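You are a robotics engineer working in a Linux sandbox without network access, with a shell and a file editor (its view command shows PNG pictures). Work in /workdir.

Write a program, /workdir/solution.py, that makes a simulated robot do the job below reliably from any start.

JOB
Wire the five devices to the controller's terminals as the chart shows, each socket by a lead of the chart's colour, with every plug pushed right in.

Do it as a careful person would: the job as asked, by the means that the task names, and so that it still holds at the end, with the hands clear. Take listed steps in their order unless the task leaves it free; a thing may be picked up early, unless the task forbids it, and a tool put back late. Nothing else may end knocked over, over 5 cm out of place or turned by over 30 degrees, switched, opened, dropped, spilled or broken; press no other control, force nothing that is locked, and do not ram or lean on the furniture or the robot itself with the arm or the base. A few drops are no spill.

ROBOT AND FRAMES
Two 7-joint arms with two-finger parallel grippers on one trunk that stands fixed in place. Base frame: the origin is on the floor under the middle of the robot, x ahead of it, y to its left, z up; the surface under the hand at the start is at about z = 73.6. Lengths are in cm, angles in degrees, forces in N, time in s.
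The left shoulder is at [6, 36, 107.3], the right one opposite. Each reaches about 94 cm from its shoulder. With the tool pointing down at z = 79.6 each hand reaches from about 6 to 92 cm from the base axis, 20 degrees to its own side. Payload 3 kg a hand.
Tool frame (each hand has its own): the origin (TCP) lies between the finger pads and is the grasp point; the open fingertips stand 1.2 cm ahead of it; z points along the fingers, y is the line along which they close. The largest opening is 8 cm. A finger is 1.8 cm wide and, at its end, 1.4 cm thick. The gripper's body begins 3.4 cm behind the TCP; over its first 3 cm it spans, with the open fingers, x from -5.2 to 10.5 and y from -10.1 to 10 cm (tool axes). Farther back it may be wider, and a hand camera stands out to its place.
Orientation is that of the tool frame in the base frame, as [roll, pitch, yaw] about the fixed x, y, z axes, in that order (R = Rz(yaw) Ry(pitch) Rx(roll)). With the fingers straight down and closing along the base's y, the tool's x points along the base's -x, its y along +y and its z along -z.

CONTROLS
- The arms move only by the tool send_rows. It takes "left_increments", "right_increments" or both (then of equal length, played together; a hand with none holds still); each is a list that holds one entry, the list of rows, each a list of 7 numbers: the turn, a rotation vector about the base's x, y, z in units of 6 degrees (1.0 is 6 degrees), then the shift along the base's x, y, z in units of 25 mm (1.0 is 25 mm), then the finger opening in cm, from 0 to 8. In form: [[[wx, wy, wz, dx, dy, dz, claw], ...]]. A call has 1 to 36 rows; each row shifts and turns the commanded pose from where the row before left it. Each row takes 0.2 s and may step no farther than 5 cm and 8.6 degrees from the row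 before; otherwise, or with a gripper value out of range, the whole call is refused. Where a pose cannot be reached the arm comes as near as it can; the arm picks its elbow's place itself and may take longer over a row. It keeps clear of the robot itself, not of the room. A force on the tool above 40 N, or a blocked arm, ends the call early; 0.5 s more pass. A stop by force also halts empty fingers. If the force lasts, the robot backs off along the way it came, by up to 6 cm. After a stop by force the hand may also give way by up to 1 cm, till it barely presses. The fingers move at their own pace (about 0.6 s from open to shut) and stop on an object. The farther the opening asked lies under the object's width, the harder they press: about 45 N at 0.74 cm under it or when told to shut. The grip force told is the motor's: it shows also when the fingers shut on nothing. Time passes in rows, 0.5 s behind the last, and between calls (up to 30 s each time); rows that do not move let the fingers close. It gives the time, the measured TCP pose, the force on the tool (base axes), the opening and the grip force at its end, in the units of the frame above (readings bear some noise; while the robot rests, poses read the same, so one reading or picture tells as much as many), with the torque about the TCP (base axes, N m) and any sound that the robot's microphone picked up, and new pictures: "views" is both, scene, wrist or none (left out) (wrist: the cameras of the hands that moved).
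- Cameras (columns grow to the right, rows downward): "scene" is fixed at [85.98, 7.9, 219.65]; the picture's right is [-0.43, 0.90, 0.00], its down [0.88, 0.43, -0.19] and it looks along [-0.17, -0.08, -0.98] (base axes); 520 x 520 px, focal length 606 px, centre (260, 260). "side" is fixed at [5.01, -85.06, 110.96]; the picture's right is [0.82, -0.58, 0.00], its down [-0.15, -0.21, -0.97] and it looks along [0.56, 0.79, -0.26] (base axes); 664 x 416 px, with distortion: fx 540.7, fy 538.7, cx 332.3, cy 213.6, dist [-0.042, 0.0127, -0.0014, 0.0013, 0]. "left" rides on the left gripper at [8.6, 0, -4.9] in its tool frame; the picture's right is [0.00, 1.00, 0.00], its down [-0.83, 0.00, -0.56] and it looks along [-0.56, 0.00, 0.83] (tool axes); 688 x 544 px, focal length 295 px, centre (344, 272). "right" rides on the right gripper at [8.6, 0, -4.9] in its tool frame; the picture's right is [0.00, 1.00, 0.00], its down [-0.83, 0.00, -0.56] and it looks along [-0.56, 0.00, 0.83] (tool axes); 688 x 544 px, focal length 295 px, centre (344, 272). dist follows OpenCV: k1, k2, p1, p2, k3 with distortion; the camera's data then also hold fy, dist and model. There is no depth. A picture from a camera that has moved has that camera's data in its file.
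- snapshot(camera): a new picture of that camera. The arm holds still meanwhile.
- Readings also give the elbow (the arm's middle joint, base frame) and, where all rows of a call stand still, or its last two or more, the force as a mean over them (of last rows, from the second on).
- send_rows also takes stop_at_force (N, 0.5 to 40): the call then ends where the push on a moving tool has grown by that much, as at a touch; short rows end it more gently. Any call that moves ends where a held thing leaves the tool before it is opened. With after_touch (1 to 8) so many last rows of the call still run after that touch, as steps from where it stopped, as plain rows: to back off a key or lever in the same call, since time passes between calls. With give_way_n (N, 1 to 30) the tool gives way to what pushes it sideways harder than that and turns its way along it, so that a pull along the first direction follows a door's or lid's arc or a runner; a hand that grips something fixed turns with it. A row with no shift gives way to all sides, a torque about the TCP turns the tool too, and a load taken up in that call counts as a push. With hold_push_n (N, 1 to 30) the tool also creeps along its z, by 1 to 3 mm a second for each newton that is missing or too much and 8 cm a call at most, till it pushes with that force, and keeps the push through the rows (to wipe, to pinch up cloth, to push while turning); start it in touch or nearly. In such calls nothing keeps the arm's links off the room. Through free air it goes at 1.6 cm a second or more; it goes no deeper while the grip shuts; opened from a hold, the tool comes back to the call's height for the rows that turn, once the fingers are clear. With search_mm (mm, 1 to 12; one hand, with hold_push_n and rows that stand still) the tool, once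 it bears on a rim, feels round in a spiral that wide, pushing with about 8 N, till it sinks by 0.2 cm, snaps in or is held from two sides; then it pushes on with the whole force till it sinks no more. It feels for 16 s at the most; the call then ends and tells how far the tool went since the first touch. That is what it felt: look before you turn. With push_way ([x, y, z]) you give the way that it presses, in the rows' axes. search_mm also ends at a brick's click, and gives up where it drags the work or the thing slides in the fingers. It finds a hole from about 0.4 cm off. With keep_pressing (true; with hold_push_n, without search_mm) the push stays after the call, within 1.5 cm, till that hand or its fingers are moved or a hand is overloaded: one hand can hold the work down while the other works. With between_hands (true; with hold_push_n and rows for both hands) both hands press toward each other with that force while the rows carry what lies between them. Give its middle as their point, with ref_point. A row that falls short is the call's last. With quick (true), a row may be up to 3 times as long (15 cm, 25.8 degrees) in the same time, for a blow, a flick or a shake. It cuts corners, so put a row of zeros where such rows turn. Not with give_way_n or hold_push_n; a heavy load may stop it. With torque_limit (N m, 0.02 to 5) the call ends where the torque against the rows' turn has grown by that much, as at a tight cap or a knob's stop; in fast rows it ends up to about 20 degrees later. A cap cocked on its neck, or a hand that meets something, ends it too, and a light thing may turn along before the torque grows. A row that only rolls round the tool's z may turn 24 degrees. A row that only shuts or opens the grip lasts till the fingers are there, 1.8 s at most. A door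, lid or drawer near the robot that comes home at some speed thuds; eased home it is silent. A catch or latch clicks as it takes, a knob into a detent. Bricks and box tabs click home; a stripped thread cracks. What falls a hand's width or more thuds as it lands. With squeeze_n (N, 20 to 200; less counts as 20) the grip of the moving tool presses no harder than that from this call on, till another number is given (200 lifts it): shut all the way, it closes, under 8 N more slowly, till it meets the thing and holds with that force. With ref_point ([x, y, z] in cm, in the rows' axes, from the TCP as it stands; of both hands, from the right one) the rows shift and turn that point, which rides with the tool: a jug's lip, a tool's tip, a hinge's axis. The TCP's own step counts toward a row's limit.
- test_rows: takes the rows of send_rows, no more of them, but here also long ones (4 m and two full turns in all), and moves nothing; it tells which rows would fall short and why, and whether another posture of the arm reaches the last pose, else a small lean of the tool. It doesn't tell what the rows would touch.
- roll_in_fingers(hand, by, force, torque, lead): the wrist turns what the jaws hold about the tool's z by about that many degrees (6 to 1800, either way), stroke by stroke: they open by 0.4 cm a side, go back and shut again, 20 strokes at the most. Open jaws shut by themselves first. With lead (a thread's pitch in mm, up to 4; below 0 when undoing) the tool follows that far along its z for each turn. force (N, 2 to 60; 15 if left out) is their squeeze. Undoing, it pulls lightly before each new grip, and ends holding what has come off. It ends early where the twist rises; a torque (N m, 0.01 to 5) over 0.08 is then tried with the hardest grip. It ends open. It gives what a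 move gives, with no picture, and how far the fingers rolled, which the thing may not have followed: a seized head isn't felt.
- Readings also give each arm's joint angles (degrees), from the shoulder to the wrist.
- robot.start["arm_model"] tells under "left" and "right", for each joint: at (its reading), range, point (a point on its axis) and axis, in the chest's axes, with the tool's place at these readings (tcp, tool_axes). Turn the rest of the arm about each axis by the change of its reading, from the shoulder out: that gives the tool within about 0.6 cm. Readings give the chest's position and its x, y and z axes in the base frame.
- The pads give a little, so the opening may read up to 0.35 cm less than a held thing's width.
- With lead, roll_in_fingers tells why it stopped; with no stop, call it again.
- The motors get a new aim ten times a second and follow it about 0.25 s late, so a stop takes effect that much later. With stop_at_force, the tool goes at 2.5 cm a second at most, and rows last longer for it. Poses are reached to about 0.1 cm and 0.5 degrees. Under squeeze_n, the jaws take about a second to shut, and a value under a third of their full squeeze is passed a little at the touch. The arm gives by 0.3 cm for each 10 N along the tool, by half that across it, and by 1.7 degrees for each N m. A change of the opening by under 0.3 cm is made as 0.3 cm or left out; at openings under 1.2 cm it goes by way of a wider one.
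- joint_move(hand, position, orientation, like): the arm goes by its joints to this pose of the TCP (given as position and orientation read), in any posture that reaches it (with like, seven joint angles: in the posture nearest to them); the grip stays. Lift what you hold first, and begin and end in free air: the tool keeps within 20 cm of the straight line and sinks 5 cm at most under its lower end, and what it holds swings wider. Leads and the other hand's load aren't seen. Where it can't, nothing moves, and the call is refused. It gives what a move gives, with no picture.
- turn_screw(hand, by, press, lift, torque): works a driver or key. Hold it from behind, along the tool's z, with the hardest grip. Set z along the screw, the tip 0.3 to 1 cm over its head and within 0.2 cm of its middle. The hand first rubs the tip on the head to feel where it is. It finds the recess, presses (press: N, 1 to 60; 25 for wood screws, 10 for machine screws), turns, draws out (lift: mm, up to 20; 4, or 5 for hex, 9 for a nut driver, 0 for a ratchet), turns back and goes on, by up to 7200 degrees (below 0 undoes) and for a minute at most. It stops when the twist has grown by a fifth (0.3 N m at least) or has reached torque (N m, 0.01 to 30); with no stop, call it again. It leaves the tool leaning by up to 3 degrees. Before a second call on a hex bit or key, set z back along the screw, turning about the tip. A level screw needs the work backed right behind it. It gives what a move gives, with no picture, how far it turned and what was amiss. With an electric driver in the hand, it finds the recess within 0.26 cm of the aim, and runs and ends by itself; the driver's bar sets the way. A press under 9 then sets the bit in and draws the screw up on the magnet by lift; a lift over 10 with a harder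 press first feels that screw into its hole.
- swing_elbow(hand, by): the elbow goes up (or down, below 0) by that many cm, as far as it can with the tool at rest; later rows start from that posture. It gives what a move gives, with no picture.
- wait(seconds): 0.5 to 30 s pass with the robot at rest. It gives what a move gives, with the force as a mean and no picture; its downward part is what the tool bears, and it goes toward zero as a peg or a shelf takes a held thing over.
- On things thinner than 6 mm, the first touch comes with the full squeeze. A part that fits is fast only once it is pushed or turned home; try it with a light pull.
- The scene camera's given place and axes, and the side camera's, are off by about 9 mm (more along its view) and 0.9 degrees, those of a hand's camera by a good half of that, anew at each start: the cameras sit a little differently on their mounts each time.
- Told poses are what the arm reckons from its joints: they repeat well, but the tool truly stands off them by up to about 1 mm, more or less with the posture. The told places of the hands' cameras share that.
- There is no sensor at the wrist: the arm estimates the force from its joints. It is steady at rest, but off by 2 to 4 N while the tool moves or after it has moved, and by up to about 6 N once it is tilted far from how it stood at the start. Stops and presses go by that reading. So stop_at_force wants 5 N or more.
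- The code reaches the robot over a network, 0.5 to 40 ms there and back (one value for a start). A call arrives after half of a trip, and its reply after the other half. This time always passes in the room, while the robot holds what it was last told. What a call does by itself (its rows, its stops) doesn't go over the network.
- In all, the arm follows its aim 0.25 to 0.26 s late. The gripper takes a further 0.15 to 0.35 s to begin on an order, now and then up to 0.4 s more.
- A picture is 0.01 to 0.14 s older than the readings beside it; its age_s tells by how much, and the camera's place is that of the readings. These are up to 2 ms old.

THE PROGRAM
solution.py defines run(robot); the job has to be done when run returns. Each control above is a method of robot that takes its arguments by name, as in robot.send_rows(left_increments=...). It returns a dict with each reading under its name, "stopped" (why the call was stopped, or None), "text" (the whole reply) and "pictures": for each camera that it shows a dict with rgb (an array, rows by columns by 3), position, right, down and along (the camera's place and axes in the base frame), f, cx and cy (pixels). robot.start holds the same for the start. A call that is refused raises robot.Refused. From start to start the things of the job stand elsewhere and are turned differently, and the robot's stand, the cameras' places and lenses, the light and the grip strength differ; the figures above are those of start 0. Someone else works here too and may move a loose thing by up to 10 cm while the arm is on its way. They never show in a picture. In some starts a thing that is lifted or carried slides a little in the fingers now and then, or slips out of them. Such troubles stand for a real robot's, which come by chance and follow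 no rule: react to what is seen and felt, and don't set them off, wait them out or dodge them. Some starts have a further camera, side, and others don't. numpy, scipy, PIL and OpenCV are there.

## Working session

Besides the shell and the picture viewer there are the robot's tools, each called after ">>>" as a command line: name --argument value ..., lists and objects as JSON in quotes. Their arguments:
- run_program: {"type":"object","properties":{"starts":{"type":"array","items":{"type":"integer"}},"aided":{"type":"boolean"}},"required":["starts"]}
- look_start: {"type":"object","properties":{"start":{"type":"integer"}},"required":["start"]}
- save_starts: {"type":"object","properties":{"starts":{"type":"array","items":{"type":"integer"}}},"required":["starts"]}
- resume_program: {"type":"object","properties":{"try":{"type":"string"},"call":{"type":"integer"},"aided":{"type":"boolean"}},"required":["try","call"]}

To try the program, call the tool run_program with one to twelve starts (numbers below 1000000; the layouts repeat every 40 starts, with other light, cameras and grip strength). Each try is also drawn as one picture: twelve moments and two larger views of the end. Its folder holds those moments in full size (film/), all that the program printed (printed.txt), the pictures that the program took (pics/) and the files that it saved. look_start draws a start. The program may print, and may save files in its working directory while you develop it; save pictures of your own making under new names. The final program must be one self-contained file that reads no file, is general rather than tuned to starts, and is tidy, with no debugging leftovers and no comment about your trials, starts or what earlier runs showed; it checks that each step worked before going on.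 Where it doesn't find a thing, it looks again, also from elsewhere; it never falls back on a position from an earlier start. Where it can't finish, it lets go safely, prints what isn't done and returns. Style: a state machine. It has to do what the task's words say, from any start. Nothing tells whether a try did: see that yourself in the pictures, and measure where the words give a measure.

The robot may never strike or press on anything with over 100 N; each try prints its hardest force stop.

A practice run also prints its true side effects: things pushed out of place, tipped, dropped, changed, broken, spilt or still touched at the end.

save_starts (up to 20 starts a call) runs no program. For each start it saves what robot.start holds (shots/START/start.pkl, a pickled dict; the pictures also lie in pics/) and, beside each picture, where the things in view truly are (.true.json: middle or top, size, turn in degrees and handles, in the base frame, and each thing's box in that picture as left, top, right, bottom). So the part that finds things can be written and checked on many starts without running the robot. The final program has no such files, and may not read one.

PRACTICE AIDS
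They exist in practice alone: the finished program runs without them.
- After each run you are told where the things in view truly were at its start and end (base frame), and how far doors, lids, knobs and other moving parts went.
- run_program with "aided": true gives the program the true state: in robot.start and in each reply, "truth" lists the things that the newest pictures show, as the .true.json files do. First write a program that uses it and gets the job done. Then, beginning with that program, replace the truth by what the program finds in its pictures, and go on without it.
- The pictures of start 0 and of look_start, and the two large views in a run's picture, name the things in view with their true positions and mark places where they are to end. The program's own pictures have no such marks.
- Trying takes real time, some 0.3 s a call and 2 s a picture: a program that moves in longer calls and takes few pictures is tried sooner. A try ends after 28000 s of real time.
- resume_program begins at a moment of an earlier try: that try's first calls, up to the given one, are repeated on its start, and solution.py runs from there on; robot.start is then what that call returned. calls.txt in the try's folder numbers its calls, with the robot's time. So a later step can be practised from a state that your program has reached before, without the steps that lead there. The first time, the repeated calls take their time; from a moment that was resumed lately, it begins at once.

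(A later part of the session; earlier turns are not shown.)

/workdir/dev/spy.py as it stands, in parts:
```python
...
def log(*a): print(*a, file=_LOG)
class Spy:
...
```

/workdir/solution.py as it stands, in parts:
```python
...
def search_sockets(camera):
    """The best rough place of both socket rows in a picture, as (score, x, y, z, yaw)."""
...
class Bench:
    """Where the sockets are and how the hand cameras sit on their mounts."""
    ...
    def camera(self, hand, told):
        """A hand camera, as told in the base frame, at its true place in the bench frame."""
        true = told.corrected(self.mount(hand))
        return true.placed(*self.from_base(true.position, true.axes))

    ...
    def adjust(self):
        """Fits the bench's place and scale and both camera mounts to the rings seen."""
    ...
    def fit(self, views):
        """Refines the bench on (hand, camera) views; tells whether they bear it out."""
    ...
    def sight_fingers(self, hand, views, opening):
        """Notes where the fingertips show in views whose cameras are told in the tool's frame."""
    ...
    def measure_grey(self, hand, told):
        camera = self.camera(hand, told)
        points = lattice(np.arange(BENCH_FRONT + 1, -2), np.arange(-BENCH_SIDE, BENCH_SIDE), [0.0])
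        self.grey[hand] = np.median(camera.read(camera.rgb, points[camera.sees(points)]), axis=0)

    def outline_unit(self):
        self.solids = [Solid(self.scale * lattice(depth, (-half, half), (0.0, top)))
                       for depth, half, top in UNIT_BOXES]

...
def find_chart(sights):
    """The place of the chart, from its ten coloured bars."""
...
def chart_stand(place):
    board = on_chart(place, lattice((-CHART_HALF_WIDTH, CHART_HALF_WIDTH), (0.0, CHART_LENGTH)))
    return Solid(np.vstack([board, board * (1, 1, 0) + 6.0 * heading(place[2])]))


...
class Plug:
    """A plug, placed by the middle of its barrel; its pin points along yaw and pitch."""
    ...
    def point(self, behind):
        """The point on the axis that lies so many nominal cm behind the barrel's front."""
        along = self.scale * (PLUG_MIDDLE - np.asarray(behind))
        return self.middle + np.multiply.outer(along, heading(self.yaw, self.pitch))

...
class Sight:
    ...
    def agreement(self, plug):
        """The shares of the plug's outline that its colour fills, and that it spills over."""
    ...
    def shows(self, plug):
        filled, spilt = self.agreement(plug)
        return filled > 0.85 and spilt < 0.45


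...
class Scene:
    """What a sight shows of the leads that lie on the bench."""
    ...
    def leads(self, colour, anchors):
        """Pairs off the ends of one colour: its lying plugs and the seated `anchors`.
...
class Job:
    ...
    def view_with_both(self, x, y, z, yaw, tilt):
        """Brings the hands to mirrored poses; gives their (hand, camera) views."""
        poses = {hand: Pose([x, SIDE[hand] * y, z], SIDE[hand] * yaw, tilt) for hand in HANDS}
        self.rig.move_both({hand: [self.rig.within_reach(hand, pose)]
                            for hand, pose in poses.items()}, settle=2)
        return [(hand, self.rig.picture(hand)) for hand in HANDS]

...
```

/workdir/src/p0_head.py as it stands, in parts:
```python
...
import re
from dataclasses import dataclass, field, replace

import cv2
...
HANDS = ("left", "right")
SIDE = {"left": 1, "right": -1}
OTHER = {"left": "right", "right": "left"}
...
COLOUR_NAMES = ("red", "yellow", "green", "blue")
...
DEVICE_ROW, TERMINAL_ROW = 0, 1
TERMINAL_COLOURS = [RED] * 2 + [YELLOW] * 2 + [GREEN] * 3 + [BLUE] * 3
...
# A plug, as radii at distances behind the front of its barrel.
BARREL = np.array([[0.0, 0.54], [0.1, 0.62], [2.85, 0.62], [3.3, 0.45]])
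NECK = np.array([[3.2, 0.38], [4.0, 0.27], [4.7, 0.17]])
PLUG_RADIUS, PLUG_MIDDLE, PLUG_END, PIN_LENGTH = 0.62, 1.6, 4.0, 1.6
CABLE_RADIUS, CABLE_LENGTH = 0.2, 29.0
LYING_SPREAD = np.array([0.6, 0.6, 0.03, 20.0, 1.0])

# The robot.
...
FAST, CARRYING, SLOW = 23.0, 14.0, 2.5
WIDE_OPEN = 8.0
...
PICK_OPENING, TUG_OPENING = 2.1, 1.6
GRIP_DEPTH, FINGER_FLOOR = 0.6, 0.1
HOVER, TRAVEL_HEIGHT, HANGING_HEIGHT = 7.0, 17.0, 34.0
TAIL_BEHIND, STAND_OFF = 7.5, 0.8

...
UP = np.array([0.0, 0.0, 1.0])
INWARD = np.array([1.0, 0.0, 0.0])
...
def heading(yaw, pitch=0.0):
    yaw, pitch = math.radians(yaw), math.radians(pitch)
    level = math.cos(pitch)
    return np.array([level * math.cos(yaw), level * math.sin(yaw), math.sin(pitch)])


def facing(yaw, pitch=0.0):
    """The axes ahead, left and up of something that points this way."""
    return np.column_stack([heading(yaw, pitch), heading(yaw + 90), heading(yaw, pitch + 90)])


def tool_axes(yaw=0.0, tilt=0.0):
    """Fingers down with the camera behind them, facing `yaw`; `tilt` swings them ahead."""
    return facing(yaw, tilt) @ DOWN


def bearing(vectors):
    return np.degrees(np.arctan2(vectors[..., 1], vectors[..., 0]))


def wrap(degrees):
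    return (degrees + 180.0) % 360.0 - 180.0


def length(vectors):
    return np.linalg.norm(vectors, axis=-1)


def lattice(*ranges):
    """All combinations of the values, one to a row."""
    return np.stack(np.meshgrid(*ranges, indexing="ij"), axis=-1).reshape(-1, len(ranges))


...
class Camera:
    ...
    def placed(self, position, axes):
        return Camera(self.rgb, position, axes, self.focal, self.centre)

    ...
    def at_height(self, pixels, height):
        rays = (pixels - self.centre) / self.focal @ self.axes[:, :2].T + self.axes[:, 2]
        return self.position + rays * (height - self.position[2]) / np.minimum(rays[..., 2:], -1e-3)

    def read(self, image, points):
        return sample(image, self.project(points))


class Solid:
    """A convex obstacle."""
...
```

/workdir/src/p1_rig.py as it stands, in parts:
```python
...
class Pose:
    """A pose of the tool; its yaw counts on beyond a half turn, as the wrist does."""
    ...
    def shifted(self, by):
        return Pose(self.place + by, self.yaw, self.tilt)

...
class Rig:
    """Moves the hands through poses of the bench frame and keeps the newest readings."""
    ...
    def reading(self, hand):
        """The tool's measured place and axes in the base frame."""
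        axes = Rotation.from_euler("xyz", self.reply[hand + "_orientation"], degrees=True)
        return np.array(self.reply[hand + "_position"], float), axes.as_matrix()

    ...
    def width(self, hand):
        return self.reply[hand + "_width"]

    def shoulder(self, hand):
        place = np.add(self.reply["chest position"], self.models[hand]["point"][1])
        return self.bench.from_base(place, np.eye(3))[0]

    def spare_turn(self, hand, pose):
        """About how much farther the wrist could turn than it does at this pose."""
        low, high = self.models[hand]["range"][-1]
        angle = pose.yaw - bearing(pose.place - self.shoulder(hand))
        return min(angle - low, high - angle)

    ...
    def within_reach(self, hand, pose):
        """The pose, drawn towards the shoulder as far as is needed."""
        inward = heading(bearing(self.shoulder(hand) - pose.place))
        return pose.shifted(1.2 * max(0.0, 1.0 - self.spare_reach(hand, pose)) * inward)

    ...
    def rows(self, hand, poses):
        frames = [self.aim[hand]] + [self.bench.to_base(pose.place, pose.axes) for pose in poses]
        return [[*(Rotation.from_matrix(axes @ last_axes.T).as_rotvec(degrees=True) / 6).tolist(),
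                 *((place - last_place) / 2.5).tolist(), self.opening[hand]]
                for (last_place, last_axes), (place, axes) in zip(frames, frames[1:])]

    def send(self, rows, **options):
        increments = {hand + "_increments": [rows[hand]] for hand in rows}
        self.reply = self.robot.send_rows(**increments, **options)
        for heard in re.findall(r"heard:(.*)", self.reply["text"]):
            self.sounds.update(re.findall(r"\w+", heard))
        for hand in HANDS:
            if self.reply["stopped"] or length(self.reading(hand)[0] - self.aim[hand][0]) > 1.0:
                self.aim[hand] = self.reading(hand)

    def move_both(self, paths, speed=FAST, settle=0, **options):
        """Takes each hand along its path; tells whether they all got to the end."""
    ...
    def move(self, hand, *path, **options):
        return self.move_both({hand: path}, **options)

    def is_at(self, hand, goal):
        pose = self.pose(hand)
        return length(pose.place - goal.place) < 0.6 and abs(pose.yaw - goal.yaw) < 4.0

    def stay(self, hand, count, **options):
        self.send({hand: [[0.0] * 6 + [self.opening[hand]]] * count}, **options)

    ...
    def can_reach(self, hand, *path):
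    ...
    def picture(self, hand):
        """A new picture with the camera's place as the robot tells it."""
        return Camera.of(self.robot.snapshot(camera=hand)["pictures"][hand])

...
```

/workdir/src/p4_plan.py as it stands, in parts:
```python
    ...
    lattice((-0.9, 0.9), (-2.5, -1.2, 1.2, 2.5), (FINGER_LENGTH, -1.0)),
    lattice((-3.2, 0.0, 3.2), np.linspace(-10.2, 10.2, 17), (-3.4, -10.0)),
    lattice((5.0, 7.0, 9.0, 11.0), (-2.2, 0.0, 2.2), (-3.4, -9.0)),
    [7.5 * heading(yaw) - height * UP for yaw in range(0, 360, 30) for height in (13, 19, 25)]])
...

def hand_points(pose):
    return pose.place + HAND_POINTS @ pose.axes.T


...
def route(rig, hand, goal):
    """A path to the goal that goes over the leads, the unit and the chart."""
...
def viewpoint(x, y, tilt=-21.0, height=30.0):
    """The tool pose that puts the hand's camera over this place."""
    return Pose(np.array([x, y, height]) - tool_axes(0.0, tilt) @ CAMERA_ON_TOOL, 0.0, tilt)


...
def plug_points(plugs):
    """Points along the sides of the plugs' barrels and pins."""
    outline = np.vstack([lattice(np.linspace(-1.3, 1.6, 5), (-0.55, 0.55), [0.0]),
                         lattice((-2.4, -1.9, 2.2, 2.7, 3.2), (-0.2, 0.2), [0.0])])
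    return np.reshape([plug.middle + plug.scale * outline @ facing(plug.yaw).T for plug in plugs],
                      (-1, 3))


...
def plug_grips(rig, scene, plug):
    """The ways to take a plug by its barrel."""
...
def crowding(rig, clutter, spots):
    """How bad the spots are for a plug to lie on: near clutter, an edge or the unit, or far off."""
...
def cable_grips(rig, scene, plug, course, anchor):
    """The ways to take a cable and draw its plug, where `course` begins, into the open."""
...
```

View /workdir/tmp/m.png

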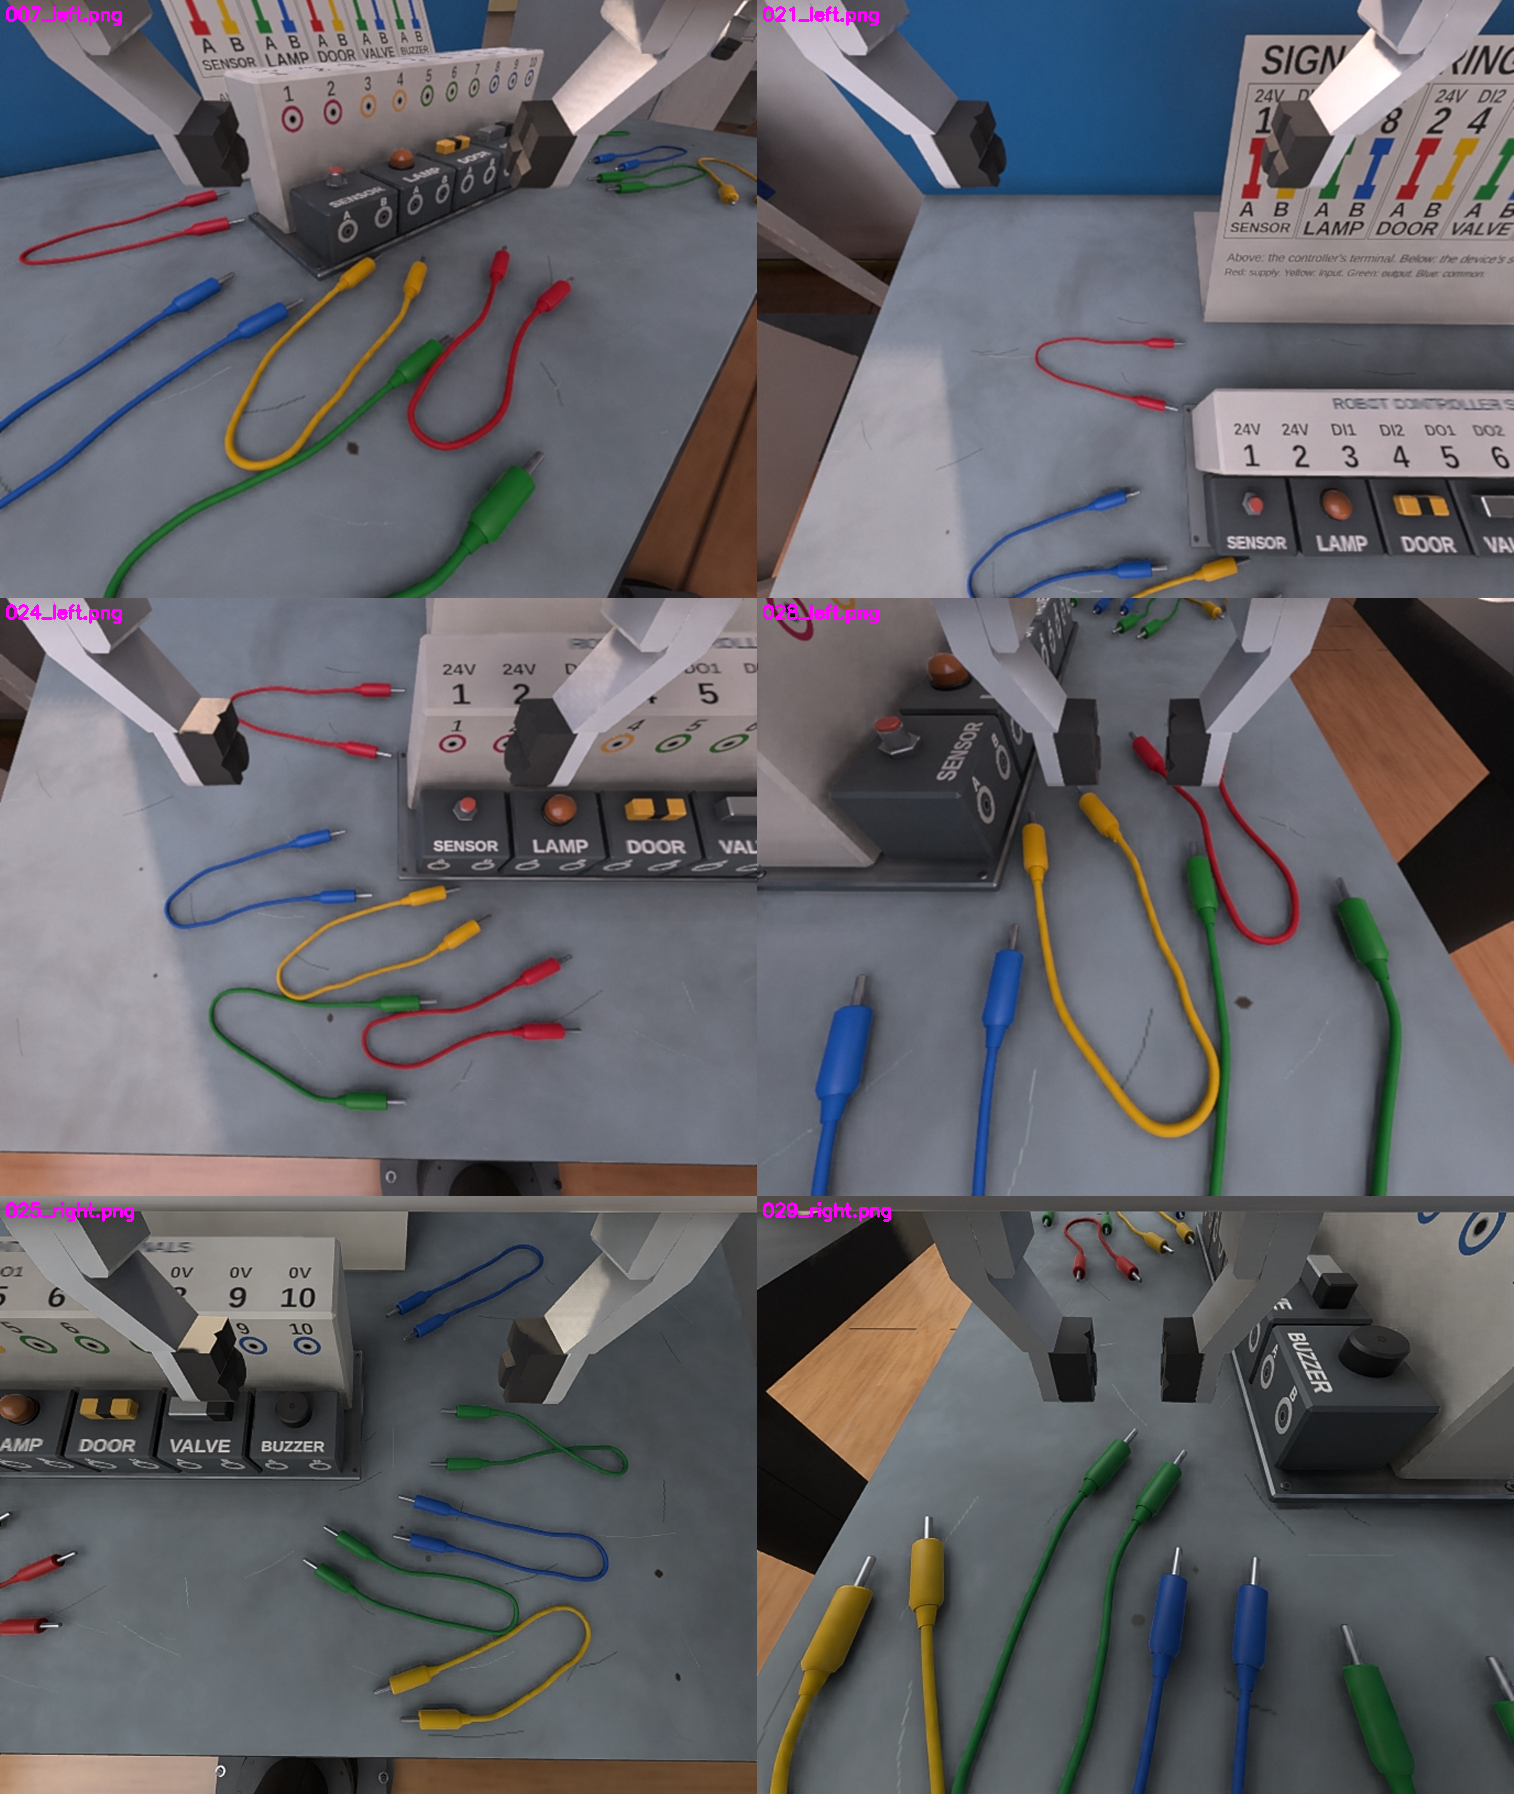

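```bash
cd /workdir && python3 - <<'E'
import re
def sub(f,a,b):
    s=open(f).read(); assert a in s,(f,a); open(f,'w').write(s.replace(a,b))
sub('src/p0_head.py','''BARREL = np.array([[0.0, 0.54], [0.1, 0.62], [2.85, 0.62], [3.3, 0.45]])
NECK = np.array([[3.2, 0.38], [4.0, 0.27], [4.7, 0.17]])''','''BARREL = np.array([[0.0, 0.55], [0.08, 0.618], [2.88, 0.618], [3.29, 0.4]])
NECK = np.array([[3.2, 0.37], [4.0, 0.27], [4.7, 0.2]])''')
sub('src/p0_head.py','''LYING_SPREAD = np.array([0.6, 0.6, 0.03, 20.0, 1.0])
''','''
# How far a plug may be off a guess: ahead, left, up, in yaw and in pitch.
LYING_SPREAD = np.array([0.6, 0.6, 0.03, 20.0, 1.0])
PROPPED_SPREAD = np.array([0.6, 0.6, 0.15, 20.0, 4.0])
HELD_SPREAD = np.array([0.1, 0.02, 0.03, 0.5, 1.0])
SEATED_SPREAD = np.array([0.5, 0.05, 0.005, 1.0, 0.2])
''')
sub('src/p0_head.py','from dataclasses import dataclass, field, replace\n','from collections import Counter\nfrom dataclasses import dataclass, replace\nfrom enum import Enum, auto\n')
sub('src/p0_head.py','TAIL_BEHIND, STAND_OFF = 7.5, 0.8','TAIL_BEHIND, TAIL_REACH, STAND_OFF = 5.0, 27.0, 1.6\nDEVICE_ORDER = (5, 6, 7, 8, 9, 4, 3, 2, 1, 0)\nTOUCH_FORCE, PUSH_FORCE = 10.0, 27.0\nTRIES_PER_SOCKET = 8')
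sub('src/p0_head.py','7.0, 17.0, 34.0','7.0, 17.0, 36.0')
sub('src/p1_rig.py','angle = pose.yaw - bearing(pose.place - self.shoulder(hand))','angle = SIDE[hand] * (pose.yaw - bearing(pose.place - self.shoulder(hand)))')
sub('src/p1_rig.py','''        for hand in HANDS:
            if self.reply["stopped"] or length(self.reading(hand)[0] - self.aim[hand][0]) > 1.0:
                self.aim[hand] = self.reading(hand)
''','''        for hand in rows:
            at_rest = length(rows[hand][-1][:6]) < 1e-6
            astray = length(self.reading(hand)[0] - self.aim[hand][0]) > 1.0
            if at_rest or astray or self.reply["stopped"]:
                self.aim[hand] = self.reading(hand)
''')
sub('src/p4_plan.py','''    lattice((-3.2, 0.0, 3.2), np.linspace(-10.2, 10.2, 17), (-3.4, -10.0)),
''','''    *[lattice((-half, 0.0, half), np.linspace(-10.2, 10.2, 17), [-height])
      for half, height in ((1.9, 3.4), (2.3, 6.5), (3.2, 10.0))],
    lattice((-5.2, -3.5), (-1.8, 0.0, 1.8), (-4.5, -8.0)),
''')
s=open('src/p4_plan.py').read()
s=s.replace('''def hand_points(pose):''','''class Hold:
    """How a plug sits in the fingers."""

    def __init__(self, pose, plug):
        self.plug = plug
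        self.offset = (plug.middle - pose.place) @ pose.axes
        self.skew, self.lean = wrap(pose.yaw - plug.yaw), pose.tilt - plug.pitch

    def plug_at(self, pose):
        return replace(self.plug, middle=pose.place + pose.axes @ self.offset,
                       yaw=pose.yaw - self.skew, pitch=pose.tilt - self.lean)

    def pose_for(self, plug):
        yaw, tilt = plug.yaw + self.skew, plug.pitch + self.lean
        return Pose(plug.middle - tool_axes(yaw, tilt) @ self.offset, yaw, tilt)


def hand_points(pose):''')
s+='''

def landing_spot(rig, hand, seat, clutter, later):
    """Where to lay a lead's free end while the other goes to `seat`; `later` plugs follow."""
    root = seat.point(PLUG_END) * (1, 1, 0)
    spots = np.array([root + TAIL_REACH * heading(side * yaw)
                      for side in (1, -1) for yaw in range(96, 126, 3)])
    sides = np.sign(spots[:, 1] - root[1])
    costs = crowding(rig, clutter, spots) + 0.5 * np.maximum(0.0, -SIDE[hand] * spots[:, 1] - 24.0)
    costs += 1.5 * (np.abs(spots[:, 1]) < 20.0) + 0.05 * np.abs(spots[:, 0] + 14.0)
    costs += 0.4 * sum(sides == np.sign(plug.middle[1] - root[1]) for plug in later)
    return spots[costs.argmin()]


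def laying_path(rig, hand, spot, goal):
    """Lifts a lead clear, takes it round the unit and lays it out from the spot to the goal."""
    start = rig.pose(hand)
    x, y, _ = start.place
    yaw = bearing(goal.place - spot)
    hanging = [start, Pose(spot + TAIL_BEHIND * heading(yaw), yaw)]
    if x > -8.0 and spot[1] * np.sign(y) < 24.0:
        hanging.insert(1, Pose([-12.0, math.copysign(max(26.0, abs(y)), y), 0.0], start.yaw))
    return [rig.within_reach(hand, pose.at_height(HANGING_HEIGHT)) for pose in hanging] + [
        Pose(spot + 0.65 * (goal.place - spot), yaw).at_height(27.0), goal.at_height(15.0), goal]


def looping_path(rig, hand, anchor, goal):
    """Takes a lead's free end round the front of the other leads and from above to the goal."""
    start = rig.pose(hand).at_height(7.0)
    y = anchor.middle[1]
    return [start, Pose([-20.0, y + 0.6 * (start.place[1] - y), 7.0], 0.85 * start.yaw),
            Pose([-20.0, y + 0.2 * (start.place[1] - y), 9.0], 0.6 * start.yaw),
            Pose([-12.0, goal.place[1], 16.0], 0.25 * start.yaw), goal.at_height(15.0), goal]
'''
open('src/p4_plan.py','w').write(s)
E
cat > src/p5_job.py <<'E'


# ---------------------------------------------------------------- the job

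class State(Enum):
    SURVEY = auto()
    READ_CHART = auto()
    CHOOSE = auto()
    FIND = auto()
    TUG = auto()
    GRASP = auto()
    CARRY = auto()
    ALIGN = auto()
    PUSH = auto()
    RELEASE = auto()
    SET_DOWN = auto()
    INSPECT = auto()
    FINISH = auto()
    DONE = auto()


def wiring_order(terminals):
    """The devices from the middle outwards; each terminal once its lead is in no one's way."""
    order, waiting = [], []
    for device in DEVICE_ORDER:
        order.append((DEVICE_ROW, device))
        waiting.insert(0, device)
        for each in list(waiting):
            first, last = sorted((each, terminals[each]))
            if all((DEVICE_ROW, index) in order for index in range(first, last + 1)):
                order.append((TERMINAL_ROW, terminals[each]))
                waiting.remove(each)
    return order


class Job:
    """The state machine: each state is a method that gives the next state."""

    def __init__(self, robot):
        self.bench = Bench()
        self.rig = Rig(robot, self.bench)
        self.order, self.mates, self.seats = [], {}, {}
        self.seated, self.tries = set(), Counter()
        self.clutter, self.tails, self.tried = np.zeros((0, 3)), {}, []
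        self.socket = self.grip = self.hold = self.first_sight = None
        self.pushes = 0

    def step(self, state):
        return getattr(self, state.name.lower())()

    @property
    def hand(self):
        return self.grip.hand

    @property
    def seat(self):
        return self.seats[self.socket]

    @property
    def anchor(self):
        """The other end of the lead in work, if that is plugged in."""
        mate = self.mates[self.socket]
        return self.seats[mate] if mate in self.seated else None

    def holds_plug(self):
        return abs(self.rig.width(self.hand) - 2 * PLUG_RADIUS * self.bench.scale + 0.1) < 0.2

    def view_with_both(self, x, y, z, yaw, tilt):
        """Brings the hands to mirrored poses; gives their (hand, camera) views."""
        poses = {hand: Pose([x, SIDE[hand] * y, z], SIDE[hand] * yaw, tilt) for hand in HANDS}
        self.rig.move_both({hand: [self.rig.within_reach(hand, pose)]
                            for hand, pose in poses.items()}, settle=2)
        return [(hand, self.rig.picture(hand)) for hand in HANDS]

    def park(self, hand):
        pose = Pose([-10.0, 48.0 * SIDE[hand], 26.0])
        if not self.rig.is_at(hand, pose):
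            self.rig.move(hand, *route(self.rig, hand, pose))

    def go(self, hand, pose):
        self.park(OTHER[hand])
        return self.rig.move(hand, *route(self.rig, hand, pose), settle=2)

    def look(self, hand):
        scene = Scene(self.rig.sight(hand), [self.seats[socket] for socket in self.seated])
        unseen = scene.camera.read(scene.open_view, self.clutter) < 0.5
        self.clutter = np.vstack([self.clutter[unseen], scene.cables, plug_points(scene.plugs)])
        return scene

    def survey(self):
        rig, bench = self.rig, self.bench
        rig.move_both({hand: [Pose([40.0, 17.0 * SIDE[hand], 32.0], 0.0, 10.0)] for hand in HANDS})
        views = self.view_with_both(40, 17, 20, -15, 15)
        bench.values[:4] = max(search_sockets(camera) for _, camera in views)[1:]
        if not bench.fit(views):
            return State.FINISH
        views += self.view_with_both(-7, 14.5, 14, 10, 20)
        views += self.view_with_both(-12, 24, 14, -40, 15)
        rig.opening = dict.fromkeys(HANDS, PICK_OPENING)
        on_tool = {hand: [] for hand in HANDS}
        for pose in ((-9, 22, 13, -90, 0), (-3, 20, 22, 0, -21)):
            for hand, told in self.view_with_both(*pose):
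                place, axes = rig.reading(hand)
                on_tool[hand].append(told.placed((told.position - place) @ axes, axes.T @ told.axes))
                views.append((hand, told))
        if not bench.fit(views):
            return State.FINISH
        for hand, told in views[-2:]:
            bench.sight_fingers(hand, on_tool[hand], rig.width(hand))
            bench.measure_grey(hand, told)
        bench.adjust()
        bench.outline_unit()
        for hand in HANDS:
            self.look(hand)
        return State.READ_CHART

    def read_chart(self):
        rig, bench = self.rig, self.bench
        rig.opening = dict.fromkeys(HANDS, WIDE_OPEN)
        for x, y, z, tilt in ((6, 14, 40, 20), (2, 15, 44, 16), (6, 17, 37, 24)):
            poses = {hand: Pose([x, SIDE[hand] * y, z], 0.0, tilt) for hand in HANDS}
            rig.move_both({hand: [rig.within_reach(hand, poses[hand])] for hand in HANDS}, settle=2)
            sights = [rig.sight(hand) for hand in HANDS]
            place = find_chart(sights)
            terminals = read_chart(sights, place, bench)
            if terminals:
                break
        else:
            return State.FINISH
        bench.solids.append(chart_stand(place))
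        self.order = wiring_order(terminals)
        for device, terminal in enumerate(terminals):
            ends = (DEVICE_ROW, device), (TERMINAL_ROW, terminal)
            for socket, mate in (ends, ends[::-1]):
                middle = bench.socket(*socket) - PLUG_MIDDLE * bench.scale * INWARD
                self.seats[socket] = Plug(TERMINAL_COLOURS[terminal], bench.scale, middle, 0.0)
                self.mates[socket] = mate
        return State.CHOOSE

    def choose(self):
        for socket in self.order:
            if socket not in self.seated and self.tries[socket] < TRIES_PER_SOCKET:
                self.socket = socket
                self.tries[socket] += 1
                return State.FIND
        return State.INSPECT

    def viewpoints(self):
        near = "left" if self.seat.middle[1] > 0 else "right"
        views = [(hand, pose) for hand in (near, OTHER[near])
                 for pose in (viewpoint(-9.0, 24.0 * SIDE[hand]), Pose([6.0, 32.0 * SIDE[hand], 30.0]))]
        if self.anchor:
            y = 0.35 * self.anchor.middle[1] + 0.65 * self.tails.get(self.socket, self.seat.middle)[1]
            views = [("left" if y > 0 else "right", viewpoint(-11.0, y))] + views[::2]
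        return views

    def free_ends(self, scene):
        """The plugs in a scene that may go into the socket, with the courses of their cables."""
        anchors = [self.seats[socket] for socket in self.seated if self.mates[socket] not in self.seated
                   and self.seats[socket].colour == self.seat.colour]
        return [(plug, course) for plug, (partner, course) in scene.leads(self.seat.colour, anchors).items()
                if plug not in anchors and (partner is self.anchor if self.anchor else partner not in anchors)]

    def best_grip(self, grips, limit):
        def cost(grip):
            return grip.cost + sum(length(grip.pose.place - place) < 0.3 for place in self.tried)

        for grip in sorted(grips, key=cost)[:25]:
            if cost(grip) < limit:
                self.park(OTHER[grip.hand])
                hover = grip.pose.shifted(HOVER * UP)
                if self.rig.can_reach(grip.hand, *route(self.rig, grip.hand, hover), grip.pose):
                    return grip
        return None

    def find(self):
        rig, ends, grips = self.rig, {}, []
        for hand, pose in self.viewpoints():
            self.go(hand, rig.within_reach(hand, pose))
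            scene = self.look(hand)
            for plug, course in self.free_ends(scene):
                ends[plug] = scene, course
                grips += plug_grips(rig, scene, plug)
            self.grip = self.best_grip(grips, 3.0)
            if self.grip or (ends and self.anchor):
                break
        if not self.grip:
            for plug, (scene, course) in ends.items():
                grips += [replace(grip, cost=grip.cost + 3.0)
                          for grip in cable_grips(rig, scene, plug, course, self.anchor)]
            self.grip = self.best_grip(grips, np.inf)
        if not self.grip:
            self.tries[self.socket] += 3
            return State.CHOOSE
        scene, course = ends[self.grip.plug]
        self.first_sight = scene.sight
        self.clutter = self.clutter[cKDTree(course).query(self.clutter)[0] > 0.7]
        self.tried.append(self.grip.pose.place)
        return State.GRASP if self.grip.goal is None else State.TUG

    def close_on(self, grip):
        rig = self.rig
        rig.opening[grip.hand] = grip.opening
        rig.move(grip.hand, grip.pose.shifted(2.2 * UP), speed=CARRYING, settle=1)
        rig.move(grip.hand, grip.pose, speed=SLOW, stop_at_force=TOUCH_FORCE)
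        if length(rig.pose(grip.hand).place - grip.pose.place) < 0.45:
            rig.grip(grip.hand, 0.0)

    def let_go(self):
        self.rig.grip(self.hand, 2.0)
        self.rig.move(self.hand, self.rig.pose(self.hand).shifted(HOVER * UP), speed=CARRYING)

    def tug(self):
        rig, grip = self.rig, self.grip
        rig.opening[self.hand] = grip.opening
        self.go(self.hand, grip.pose.shifted(HOVER * UP))
        self.close_on(grip)
        if 0.1 < rig.width(self.hand) < 0.6:
            goal = replace(grip.pose, place=grip.goal)
            rig.move(self.hand, grip.pose.at_height(4.0), goal.at_height(4.0), goal.at_height(2.0), speed=8.0)
        self.let_go()
        return State.CHOOSE

    def grasp(self):
        rig, hand, planned = self.rig, self.hand, self.grip
        rig.opening[hand] = planned.opening
        self.go(hand, planned.pose.shifted(HOVER * UP))
        scene = Scene(rig.sight(hand), [self.seats[socket] for socket in self.seated])
        sights = [self.first_sight, scene.sight]
        plug = fit_plug(sights, planned.plug, PROPPED_SPREAD)
        if not all(sight.shows(plug) for sight in sights):
            return State.CHOOSE
        grips = [grip for grip in plug_grips(rig, scene, plug)
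                 if grip.hand == hand and abs(grip.pose.yaw - planned.pose.yaw) < 50.0]
        if not grips:
            return State.CHOOSE
        self.grip = min(grips, key=lambda grip: grip.cost)
        self.close_on(self.grip)
        if not self.holds_plug():
            self.let_go()
            return State.CHOOSE
        self.hold = Hold(rig.pose(hand), plug)
        self.hold.offset[1] = self.hold.skew = 0.0
        self.pushes = 0
        return State.CARRY

    def stand_off(self, distance):
        return self.hold.pose_for(self.seat).shifted(-(PIN_LENGTH + distance) * INWARD)

    def carry(self):
        rig, hand, goal = self.rig, self.hand, self.stand_off(STAND_OFF)
        if self.anchor:
            path = looping_path(rig, hand, self.anchor, goal)
        else:
            mate = self.mates[self.socket]
            between = self.order[self.order.index(self.socket) + 1:self.order.index(mate)]
            later = [self.seats[socket] for socket in between if socket[0] == DEVICE_ROW]
            self.tails[mate] = landing_spot(rig, hand, self.seat, self.clutter, later)
            path = laying_path(rig, hand, self.tails[mate], goal)
        arrived = (rig.move(hand, *path[:-1], speed=CARRYING)
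                   and rig.move(hand, goal, speed=6.0, settle=2))
        if not self.holds_plug():
            self.let_go()
            return State.CHOOSE
        return State.ALIGN if arrived else State.SET_DOWN

    def align(self):
        rig, hand = self.rig, self.hand
        sight, pose = rig.sight(hand), rig.pose(hand)
        plug = fit_plug([sight], self.hold.plug_at(pose), HELD_SPREAD)
        if not sight.shows(plug):
            return State.SET_DOWN
        self.hold = Hold(pose, plug)
        rig.move(hand, self.stand_off(0.4), speed=4.0, settle=1)
        return State.PUSH

    def shortfall(self):
        return (self.seat.middle - self.hold.plug_at(self.rig.pose(self.hand)).middle) @ INWARD

    def push(self):
        rig, hand = self.rig, self.hand
        self.pushes += 1
        rig.sounds.discard("snap")
        way = (self.bench.axes @ INWARD).tolist()
        rig.move(hand, self.stand_off(-PIN_LENGTH - 0.2), speed=1.5, stop_at_force=TOUCH_FORCE)
        if self.shortfall() > PIN_LENGTH - 0.45:
            rig.stay(hand, 2, hold_push_n=PUSH_FORCE, push_way=way, search_mm=3)
        else:
            rig.stay(hand, 2, hold_push_n=PUSH_FORCE, push_way=way)
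        if "snap" in rig.sounds or self.shortfall() < 0.5:
            return State.RELEASE
        rig.move(hand, self.stand_off(STAND_OFF), speed=4.0, settle=2)
        return State.ALIGN if self.pushes < 3 else State.SET_DOWN

    def release(self):
        rig, hand = self.rig, self.hand
        rig.grip(hand, 2.0)
        sight = rig.sight(hand)
        plug = fit_plug([sight], self.seat, SEATED_SPREAD)
        if "snap" in rig.sounds or sight.shows(plug):
            self.seated.add(self.socket)
        rig.move(hand, rig.pose(hand).shifted(HOVER * UP), speed=8.0)
        return State.CHOOSE

    def set_down(self):
        rig, hand = self.rig, self.hand
        pose = rig.pose(hand)
        goal = Pose([-17.0, self.seat.middle[1] + 12.0 * SIDE[hand], 2.2], 90.0 * SIDE[hand])
        rig.move(hand, pose.at_height(15.0), goal.at_height(15.0), goal, speed=8.0)
        self.let_go()
        return State.CHOOSE

    def inspect(self):
        for hand in HANDS:
            self.go(hand, viewpoint(-8.0, 8.0 * SIDE[hand]))
            self.rig.sight(hand)
        return State.FINISH

    def finish(self):
        for hand in HANDS:
            self.park(hand)
        print("Not plugged in:", [socket for socket in self.order if socket not in self.seated])
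        return State.DONE


def run(robot):
    job, state = Job(robot), State.SURVEY
    while state is not State.DONE:
        state = job.step(state)
E
cat > dev/x_run.py <<'E'
_fit = fit_plug
def fit_plug(sights, guess, spread):
    p = _fit(sights, guess, spread)
    if spread is not LYING_SPREAD:
        log('   FIT', COLOUR_NAMES[p.colour], p.middle, 'y%.1f p%.1f' % (p.yaw, p.pitch), 'd', (p.middle - guess.middle) @ facing(guess.yaw), 'dy%.1f dp%.1f' % (p.yaw - guess.yaw, p.pitch - guess.pitch), np.array([s.agreement(p) for s in sights]).ravel())
    return p
def _name(s): return 'DT'[s[0]] + str(s[1]) if s else '-'
def _dump(j, n):
    b = j.bench
    pickle.dump(dict(values=b.values, grey=b.grey, solids=[s.corners for s in b.solids], order=j.order, mates=j.mates, seats={k: vars(v) for k, v in j.seats.items()},
        seated=j.seated, tries=j.tries, clutter=j.clutter.astype('f4'), tails=j.tails, opening=j.rig.opening, yaw=j.rig.yaw), open('state_%03d.pkl' % n, 'wb'))
def _load(j, d):
    b = j.bench; b.values = d['values']; b.grey = d['grey']; b.solids = [Solid(c) for c in d['solids']]
    j.seats = {k: Plug(**v) for k, v in d['seats'].items()}
    for k in 'order mates seated tails'.split(): setattr(j, k, d[k])
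    j.clutter = d['clutter'].astype(float); j.rig.opening = d['opening']; j.rig.yaw = d['yaw']
RESUME = None
LIMIT = None
def run(robot):
    spy = Spy(robot); j = spy.job = Job(spy); state = State.SURVEY
    if RESUME:
        import base64, zlib
        _load(j, pickle.loads(zlib.decompress(base64.b64decode(RESUME[1])))); state = State.CHOOSE; spy.n = RESUME[0]
    chosen = 0
    try:
        while state is not State.DONE:
            if state is State.CHOOSE:
                _dump(j, spy.n); chosen += 1
                if LIMIT and chosen > LIMIT: state = State.FINISH
            g = j.grip
            log('==', state.name, _name(j.socket), 'try', j.tries[j.socket], *(('%s cost %.2f' % (g.hand, g.cost), g.pose.place, 'y%.0f t%.0f' % (g.pose.yaw, g.pose.tilt), g.goal) if state in (State.GRASP, State.TUG, State.CARRY) else ()),
                *(('off', j.hold.offset, 'lean %.1f skew %.1f' % (j.hold.lean, j.hold.skew), 'tail', j.tails.get(j.mates[j.socket])) if state in (State.ALIGN, State.PUSH) else ()),
                *(('short %.2f' % j.shortfall(),) if state is State.RELEASE else ()))
            state = j.step(state)
    except Exception:
        log(traceback.format_exc()); raise
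    print('tries', {_name(s): n for s, n in j.tries.items() if n > 1}, 'sounds', j.rig.sounds, 'clock', j.rig.reply['clock'])
E
cat > dev/build.py <<'E'
"""build.py [final] [limit=N] [resume=runs/X:call]"""
import sys,glob,base64,zlib,pickle
s=''.join(open(f).read() for f in sorted(glob.glob('/workdir/src/p*.py')))
a=dict(x.split('=') if '=' in x else (x,1) for x in sys.argv[1:])
if 'final' not in a:
    s+=open('/workdir/dev/spy.py').read()+open('/workdir/dev/x_run.py').read()
    if 'limit' in a: s+='LIMIT = %s\n'%a['limit']
    if 'resume' in a:
        d,n=a['resume'].split(':'); st=pickle.load(open('%s/state_%03d.pkl'%(d,int(n)),'rb')); st['clutter']=st['clutter'][::5]
        s+='RESUME = (%d, %r)\n'%(int(n),base64.b64encode(zlib.compress(pickle.dumps(st))).decode())
    if 'extra' in a: s+=open(a['extra']).read()
open('/workdir/solution.py','w').write(s); compile(s,'s','exec')
E
python3 dev/build.py limit=8
```

```text
(no output)
```

>>> run_program --starts '[0,3,8]'

```text
start 0: the program ran to its end; ended at 223 s after 139 calls; force stops 0; side effects: none; picture: runs/011_start0/film.png
truly, at the start (base frame, cm): red patch lead middle [48.2, 14.8, 73.9]; red plug middle [48.6, 4.9, 74.3], turned 120.0 degrees; red plug middle [51.9, 5.6, 74.3], turned 153.0 degrees; red patch lead middle [82.3, 28.0, 73.9]; red plug middle [80.7, 18.8, 74.3], turned -173.0 degrees; red plug middle [84.3, 17.7, 74.3], turned 157.0 degrees; yellow patch lead middle [53.1, 27.3, 73.9]; yellow plug middle [52.4, 18.3, 74.3], turned -165.0 degrees; yellow plug middle [54.3, 16.8, 74.3], turned 162.0 degrees; yellow patch lead middle [42.3, -31.0, 73.9]; yellow plug middle [42.7, -19.9, 74.3], turned 153.0 degrees; yellow plug middle [43.1, -23.8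, 74.8], turned 112.0 degrees; green patch lead middle [61.5, 35.8, 73.9]; green plug middle [57.6, 26.8, 74.3], turned -8.0 degrees; green plug middle [61.9, 25.5, 74.3], turned 165.0 degrees; green patch lead middle [54.9, -36.4, 73.9]
truly, at the end (base frame, cm): red patch lead middle [48.2, 14.8, 73.9]; red plug middle [48.6, 4.9, 74.3], turned 120.0 degrees; red plug middle [51.9, 5.6, 74.3], turned 153.0 degrees; red patch lead middle [82.3, 28.0, 73.9]; red plug middle [80.7, 18.8, 74.3], turned -173.0 degrees; red plug middle [84.3, 17.7, 74.3], turned 157.0 degrees; yellow patch lead middle [53.1, 27.3, 73.9]; yellow plug middle [52.4, 18.3, 74.3], turned -165.0 degrees; yellow plug middle [54.3, 16.8, 74.3], turned 162.0 degrees; yellow patch lead middle [51.2, -10.0, 74.7]; yellow plug middle [62.6, -9.4, 77.0], turned -103.0 degrees; yellow plug middle [54.6, -20.7, 74.3], turned 33.0 degrees; green patch lead middle [61.5, 35.8, 73.9]; green plug middle [57.6, 26.8, 74.3], turned -8.0 degrees; green plug middle [61.9, 25.5, 74.3], turned 165.0 degrees; green patch lead middle [51.4, -19.9, 74.6]
Not plugged in: [(1, 6), (1, 8), (0, 9), (1, 9), (0, 4), (0, 3), (1, 7), (1, 3), (0, 2), (1, 4), (0, 1), (1, 2), (1, 1), (0, 0), (1, 0)]
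tries {'T5': 2, 'T6': 2} sounds {'snap'} clock 222.8

start 3: the program ran to its end; ended at 232 s after 143 calls; force stops 0; side effects: none; picture: runs/011_start3/film.png
truly, at the start (base frame, cm): red patch lead middle [45.6, 23.8, 74.4]; red plug middle [46.5, 14.7, 74.5], turned 8.0 degrees; red plug middle [51.5, 14.9, 74.5], turned 36.0 degrees; red patch lead middle [76.4, 42.5, 74.2]; red plug middle [72.0, 33.1, 74.5], turned -6.0 degrees; red plug middle [79.7, 32.4, 74.5], turned 175.0 degrees; yellow patch lead middle [51.1, 32.2, 74.2]; yellow plug middle [54.1, 21.9, 74.5], turned 44.0 degrees; yellow plug middle [57.3, 25.2, 74.5], turned 18.0 degrees; yellow patch lead middle [48.4, -28.0, 74.2]; yellow plug middle [43.1, -20.6, 74.5], turned 3.0 degrees; yellow plug middle [45.6, -18.0, 74.5], turned 40.0 degrees; green patch lead middle [44.0, 37.4, 74.2]; green plug middle [39.6, 28.8, 74.5], turned -172.0 degrees; green plug middle [47.5, 26.8, 74.5], turned -178.0 degrees; green patch lead middle [52.4, -20.7, 74.2]
truly, at the end (base frame, cm): red patch lead middle [45.6, 23.8, 74.4]; red plug middle [46.5, 14.7, 74.5], turned 8.0 degrees; red plug middle [51.5, 14.9, 74.5], turned 36.0 degrees; red patch lead middle [76.4, 42.5, 74.2]; red plug middle [72.0, 33.1, 74.5], turned -6.0 degrees; red plug middle [79.7, 32.4, 74.5], turned 175.0 degrees; yellow patch lead middle [51.1, 32.2, 74.2]; yellow plug middle [54.1, 21.9, 74.5], turned 44.0 degrees; yellow plug middle [57.3, 25.2, 74.5], turned 18.0 degrees; yellow patch lead middle [48.9, 2.4, 75.0]; yellow plug middle [59.8, 6.1, 77.3], turned 92.0 degrees; yellow plug middle [55.9, -6.2, 74.5], turned 55.0 degrees; green patch lead middle [44.0, 37.4, 74.2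]; green plug middle [39.6, 28.8, 74.5], turned -172.0 degrees; green plug middle [47.5, 26.8, 74.5], turned -178.0 degrees; green patch lead middle [54.7, -0.5, 80.2]
Not plugged in: [(1, 8), (0, 9), (1, 9), (0, 4), (0, 3), (1, 7), (1, 3), (0, 2), (1, 4), (0, 1), (1, 2), (1, 1), (0, 0), (1, 0)]
tries {'T5': 2, 'T8': 4} sounds {'snap'} clock 231.9

start 8: the program ran to its end; ended at 230 s after 144 calls; force stops 0; side effects: none; picture: runs/011_start8/film.png
truly, at the start (base frame, cm): red patch lead middle [47.9, 2.9, 73.6]; red plug middle [47.4, -6.4, 73.9], turned 168.0 degrees; red plug middle [49.4, -7.0, 73.9], turned 8.0 degrees; red patch lead middle [69.4, 14.1, 73.6]; red plug middle [62.4, 7.1, 73.9], turned 70.0 degrees; red plug middle [65.2, 5.2, 73.9], turned -17.0 degrees; yellow patch lead middle [38.6, 12.5, 73.6]; yellow plug middle [35.2, 2.9, 73.9], turned 161.0 degrees; yellow plug middle [40.3, 2.7, 73.9], turned 170.0 degrees; yellow patch lead middle [41.6, -36.5, 73.6]; yellow plug middle [44.2, -27.1, 73.9], turned 143.0 degrees; yellow plug middle [47.3, -28.5, 73.9], turned 139.0 degrees; green patch lead middle [61.7, 16.9, 73.6]; green plug middle [52.2, 17.1, 73.9], turned 103.0 degrees; green plug middle [52.1, 13.7, 73.9], turned -19.0 degrees; green patch lead middle [28.2, -38.5, 73.6]
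truly, at the end (base frame, cm): red patch lead middle [47.9, 2.9, 73.6]; red plug middle [47.4, -6.4, 73.9], turned 168.0 degrees; red plug middle [49.4, -7.0, 73.9], turned 8.0 degrees; red patch lead middle [69.4, 14.1, 73.6]; red plug middle [62.4, 7.1, 73.9], turned 70.0 degrees; red plug middle [65.2, 5.2, 73.9], turned -17.0 degrees; yellow patch lead middle [38.6, 12.5, 73.6]; yellow plug middle [40.3, 2.7, 73.9], turned 170.0 degrees; yellow patch lead middle [43.0, -18.4, 74.3]; yellow plug middle [54.3, -17.7, 76.5], turned -26.0 degrees; yellow plug middle [46.2, -29.2, 74.0], turned 32.0 degrees; green patch lead middle [61.7, 16.9, 73.6]; green plug middle [52.2, 17.1, 73.9], turned 103.0 degrees; green plug middle [52.1, 13.7, 73.9], turned -19.0 degrees; green patch lead middle [51.3, -15.5, 79.2]; green plug middle [53.8, -21.2, 76.5], turned -92.0 degrees
Not plugged in: [(1, 8), (0, 9), (1, 9), (0, 4), (0, 3), (1, 7), (1, 3), (0, 2), (1, 4), (0, 1), (1, 2), (1, 1), (0, 0), (1, 0)]
tries {'D5': 2, 'T6': 2} sounds set() clock 230.0
```

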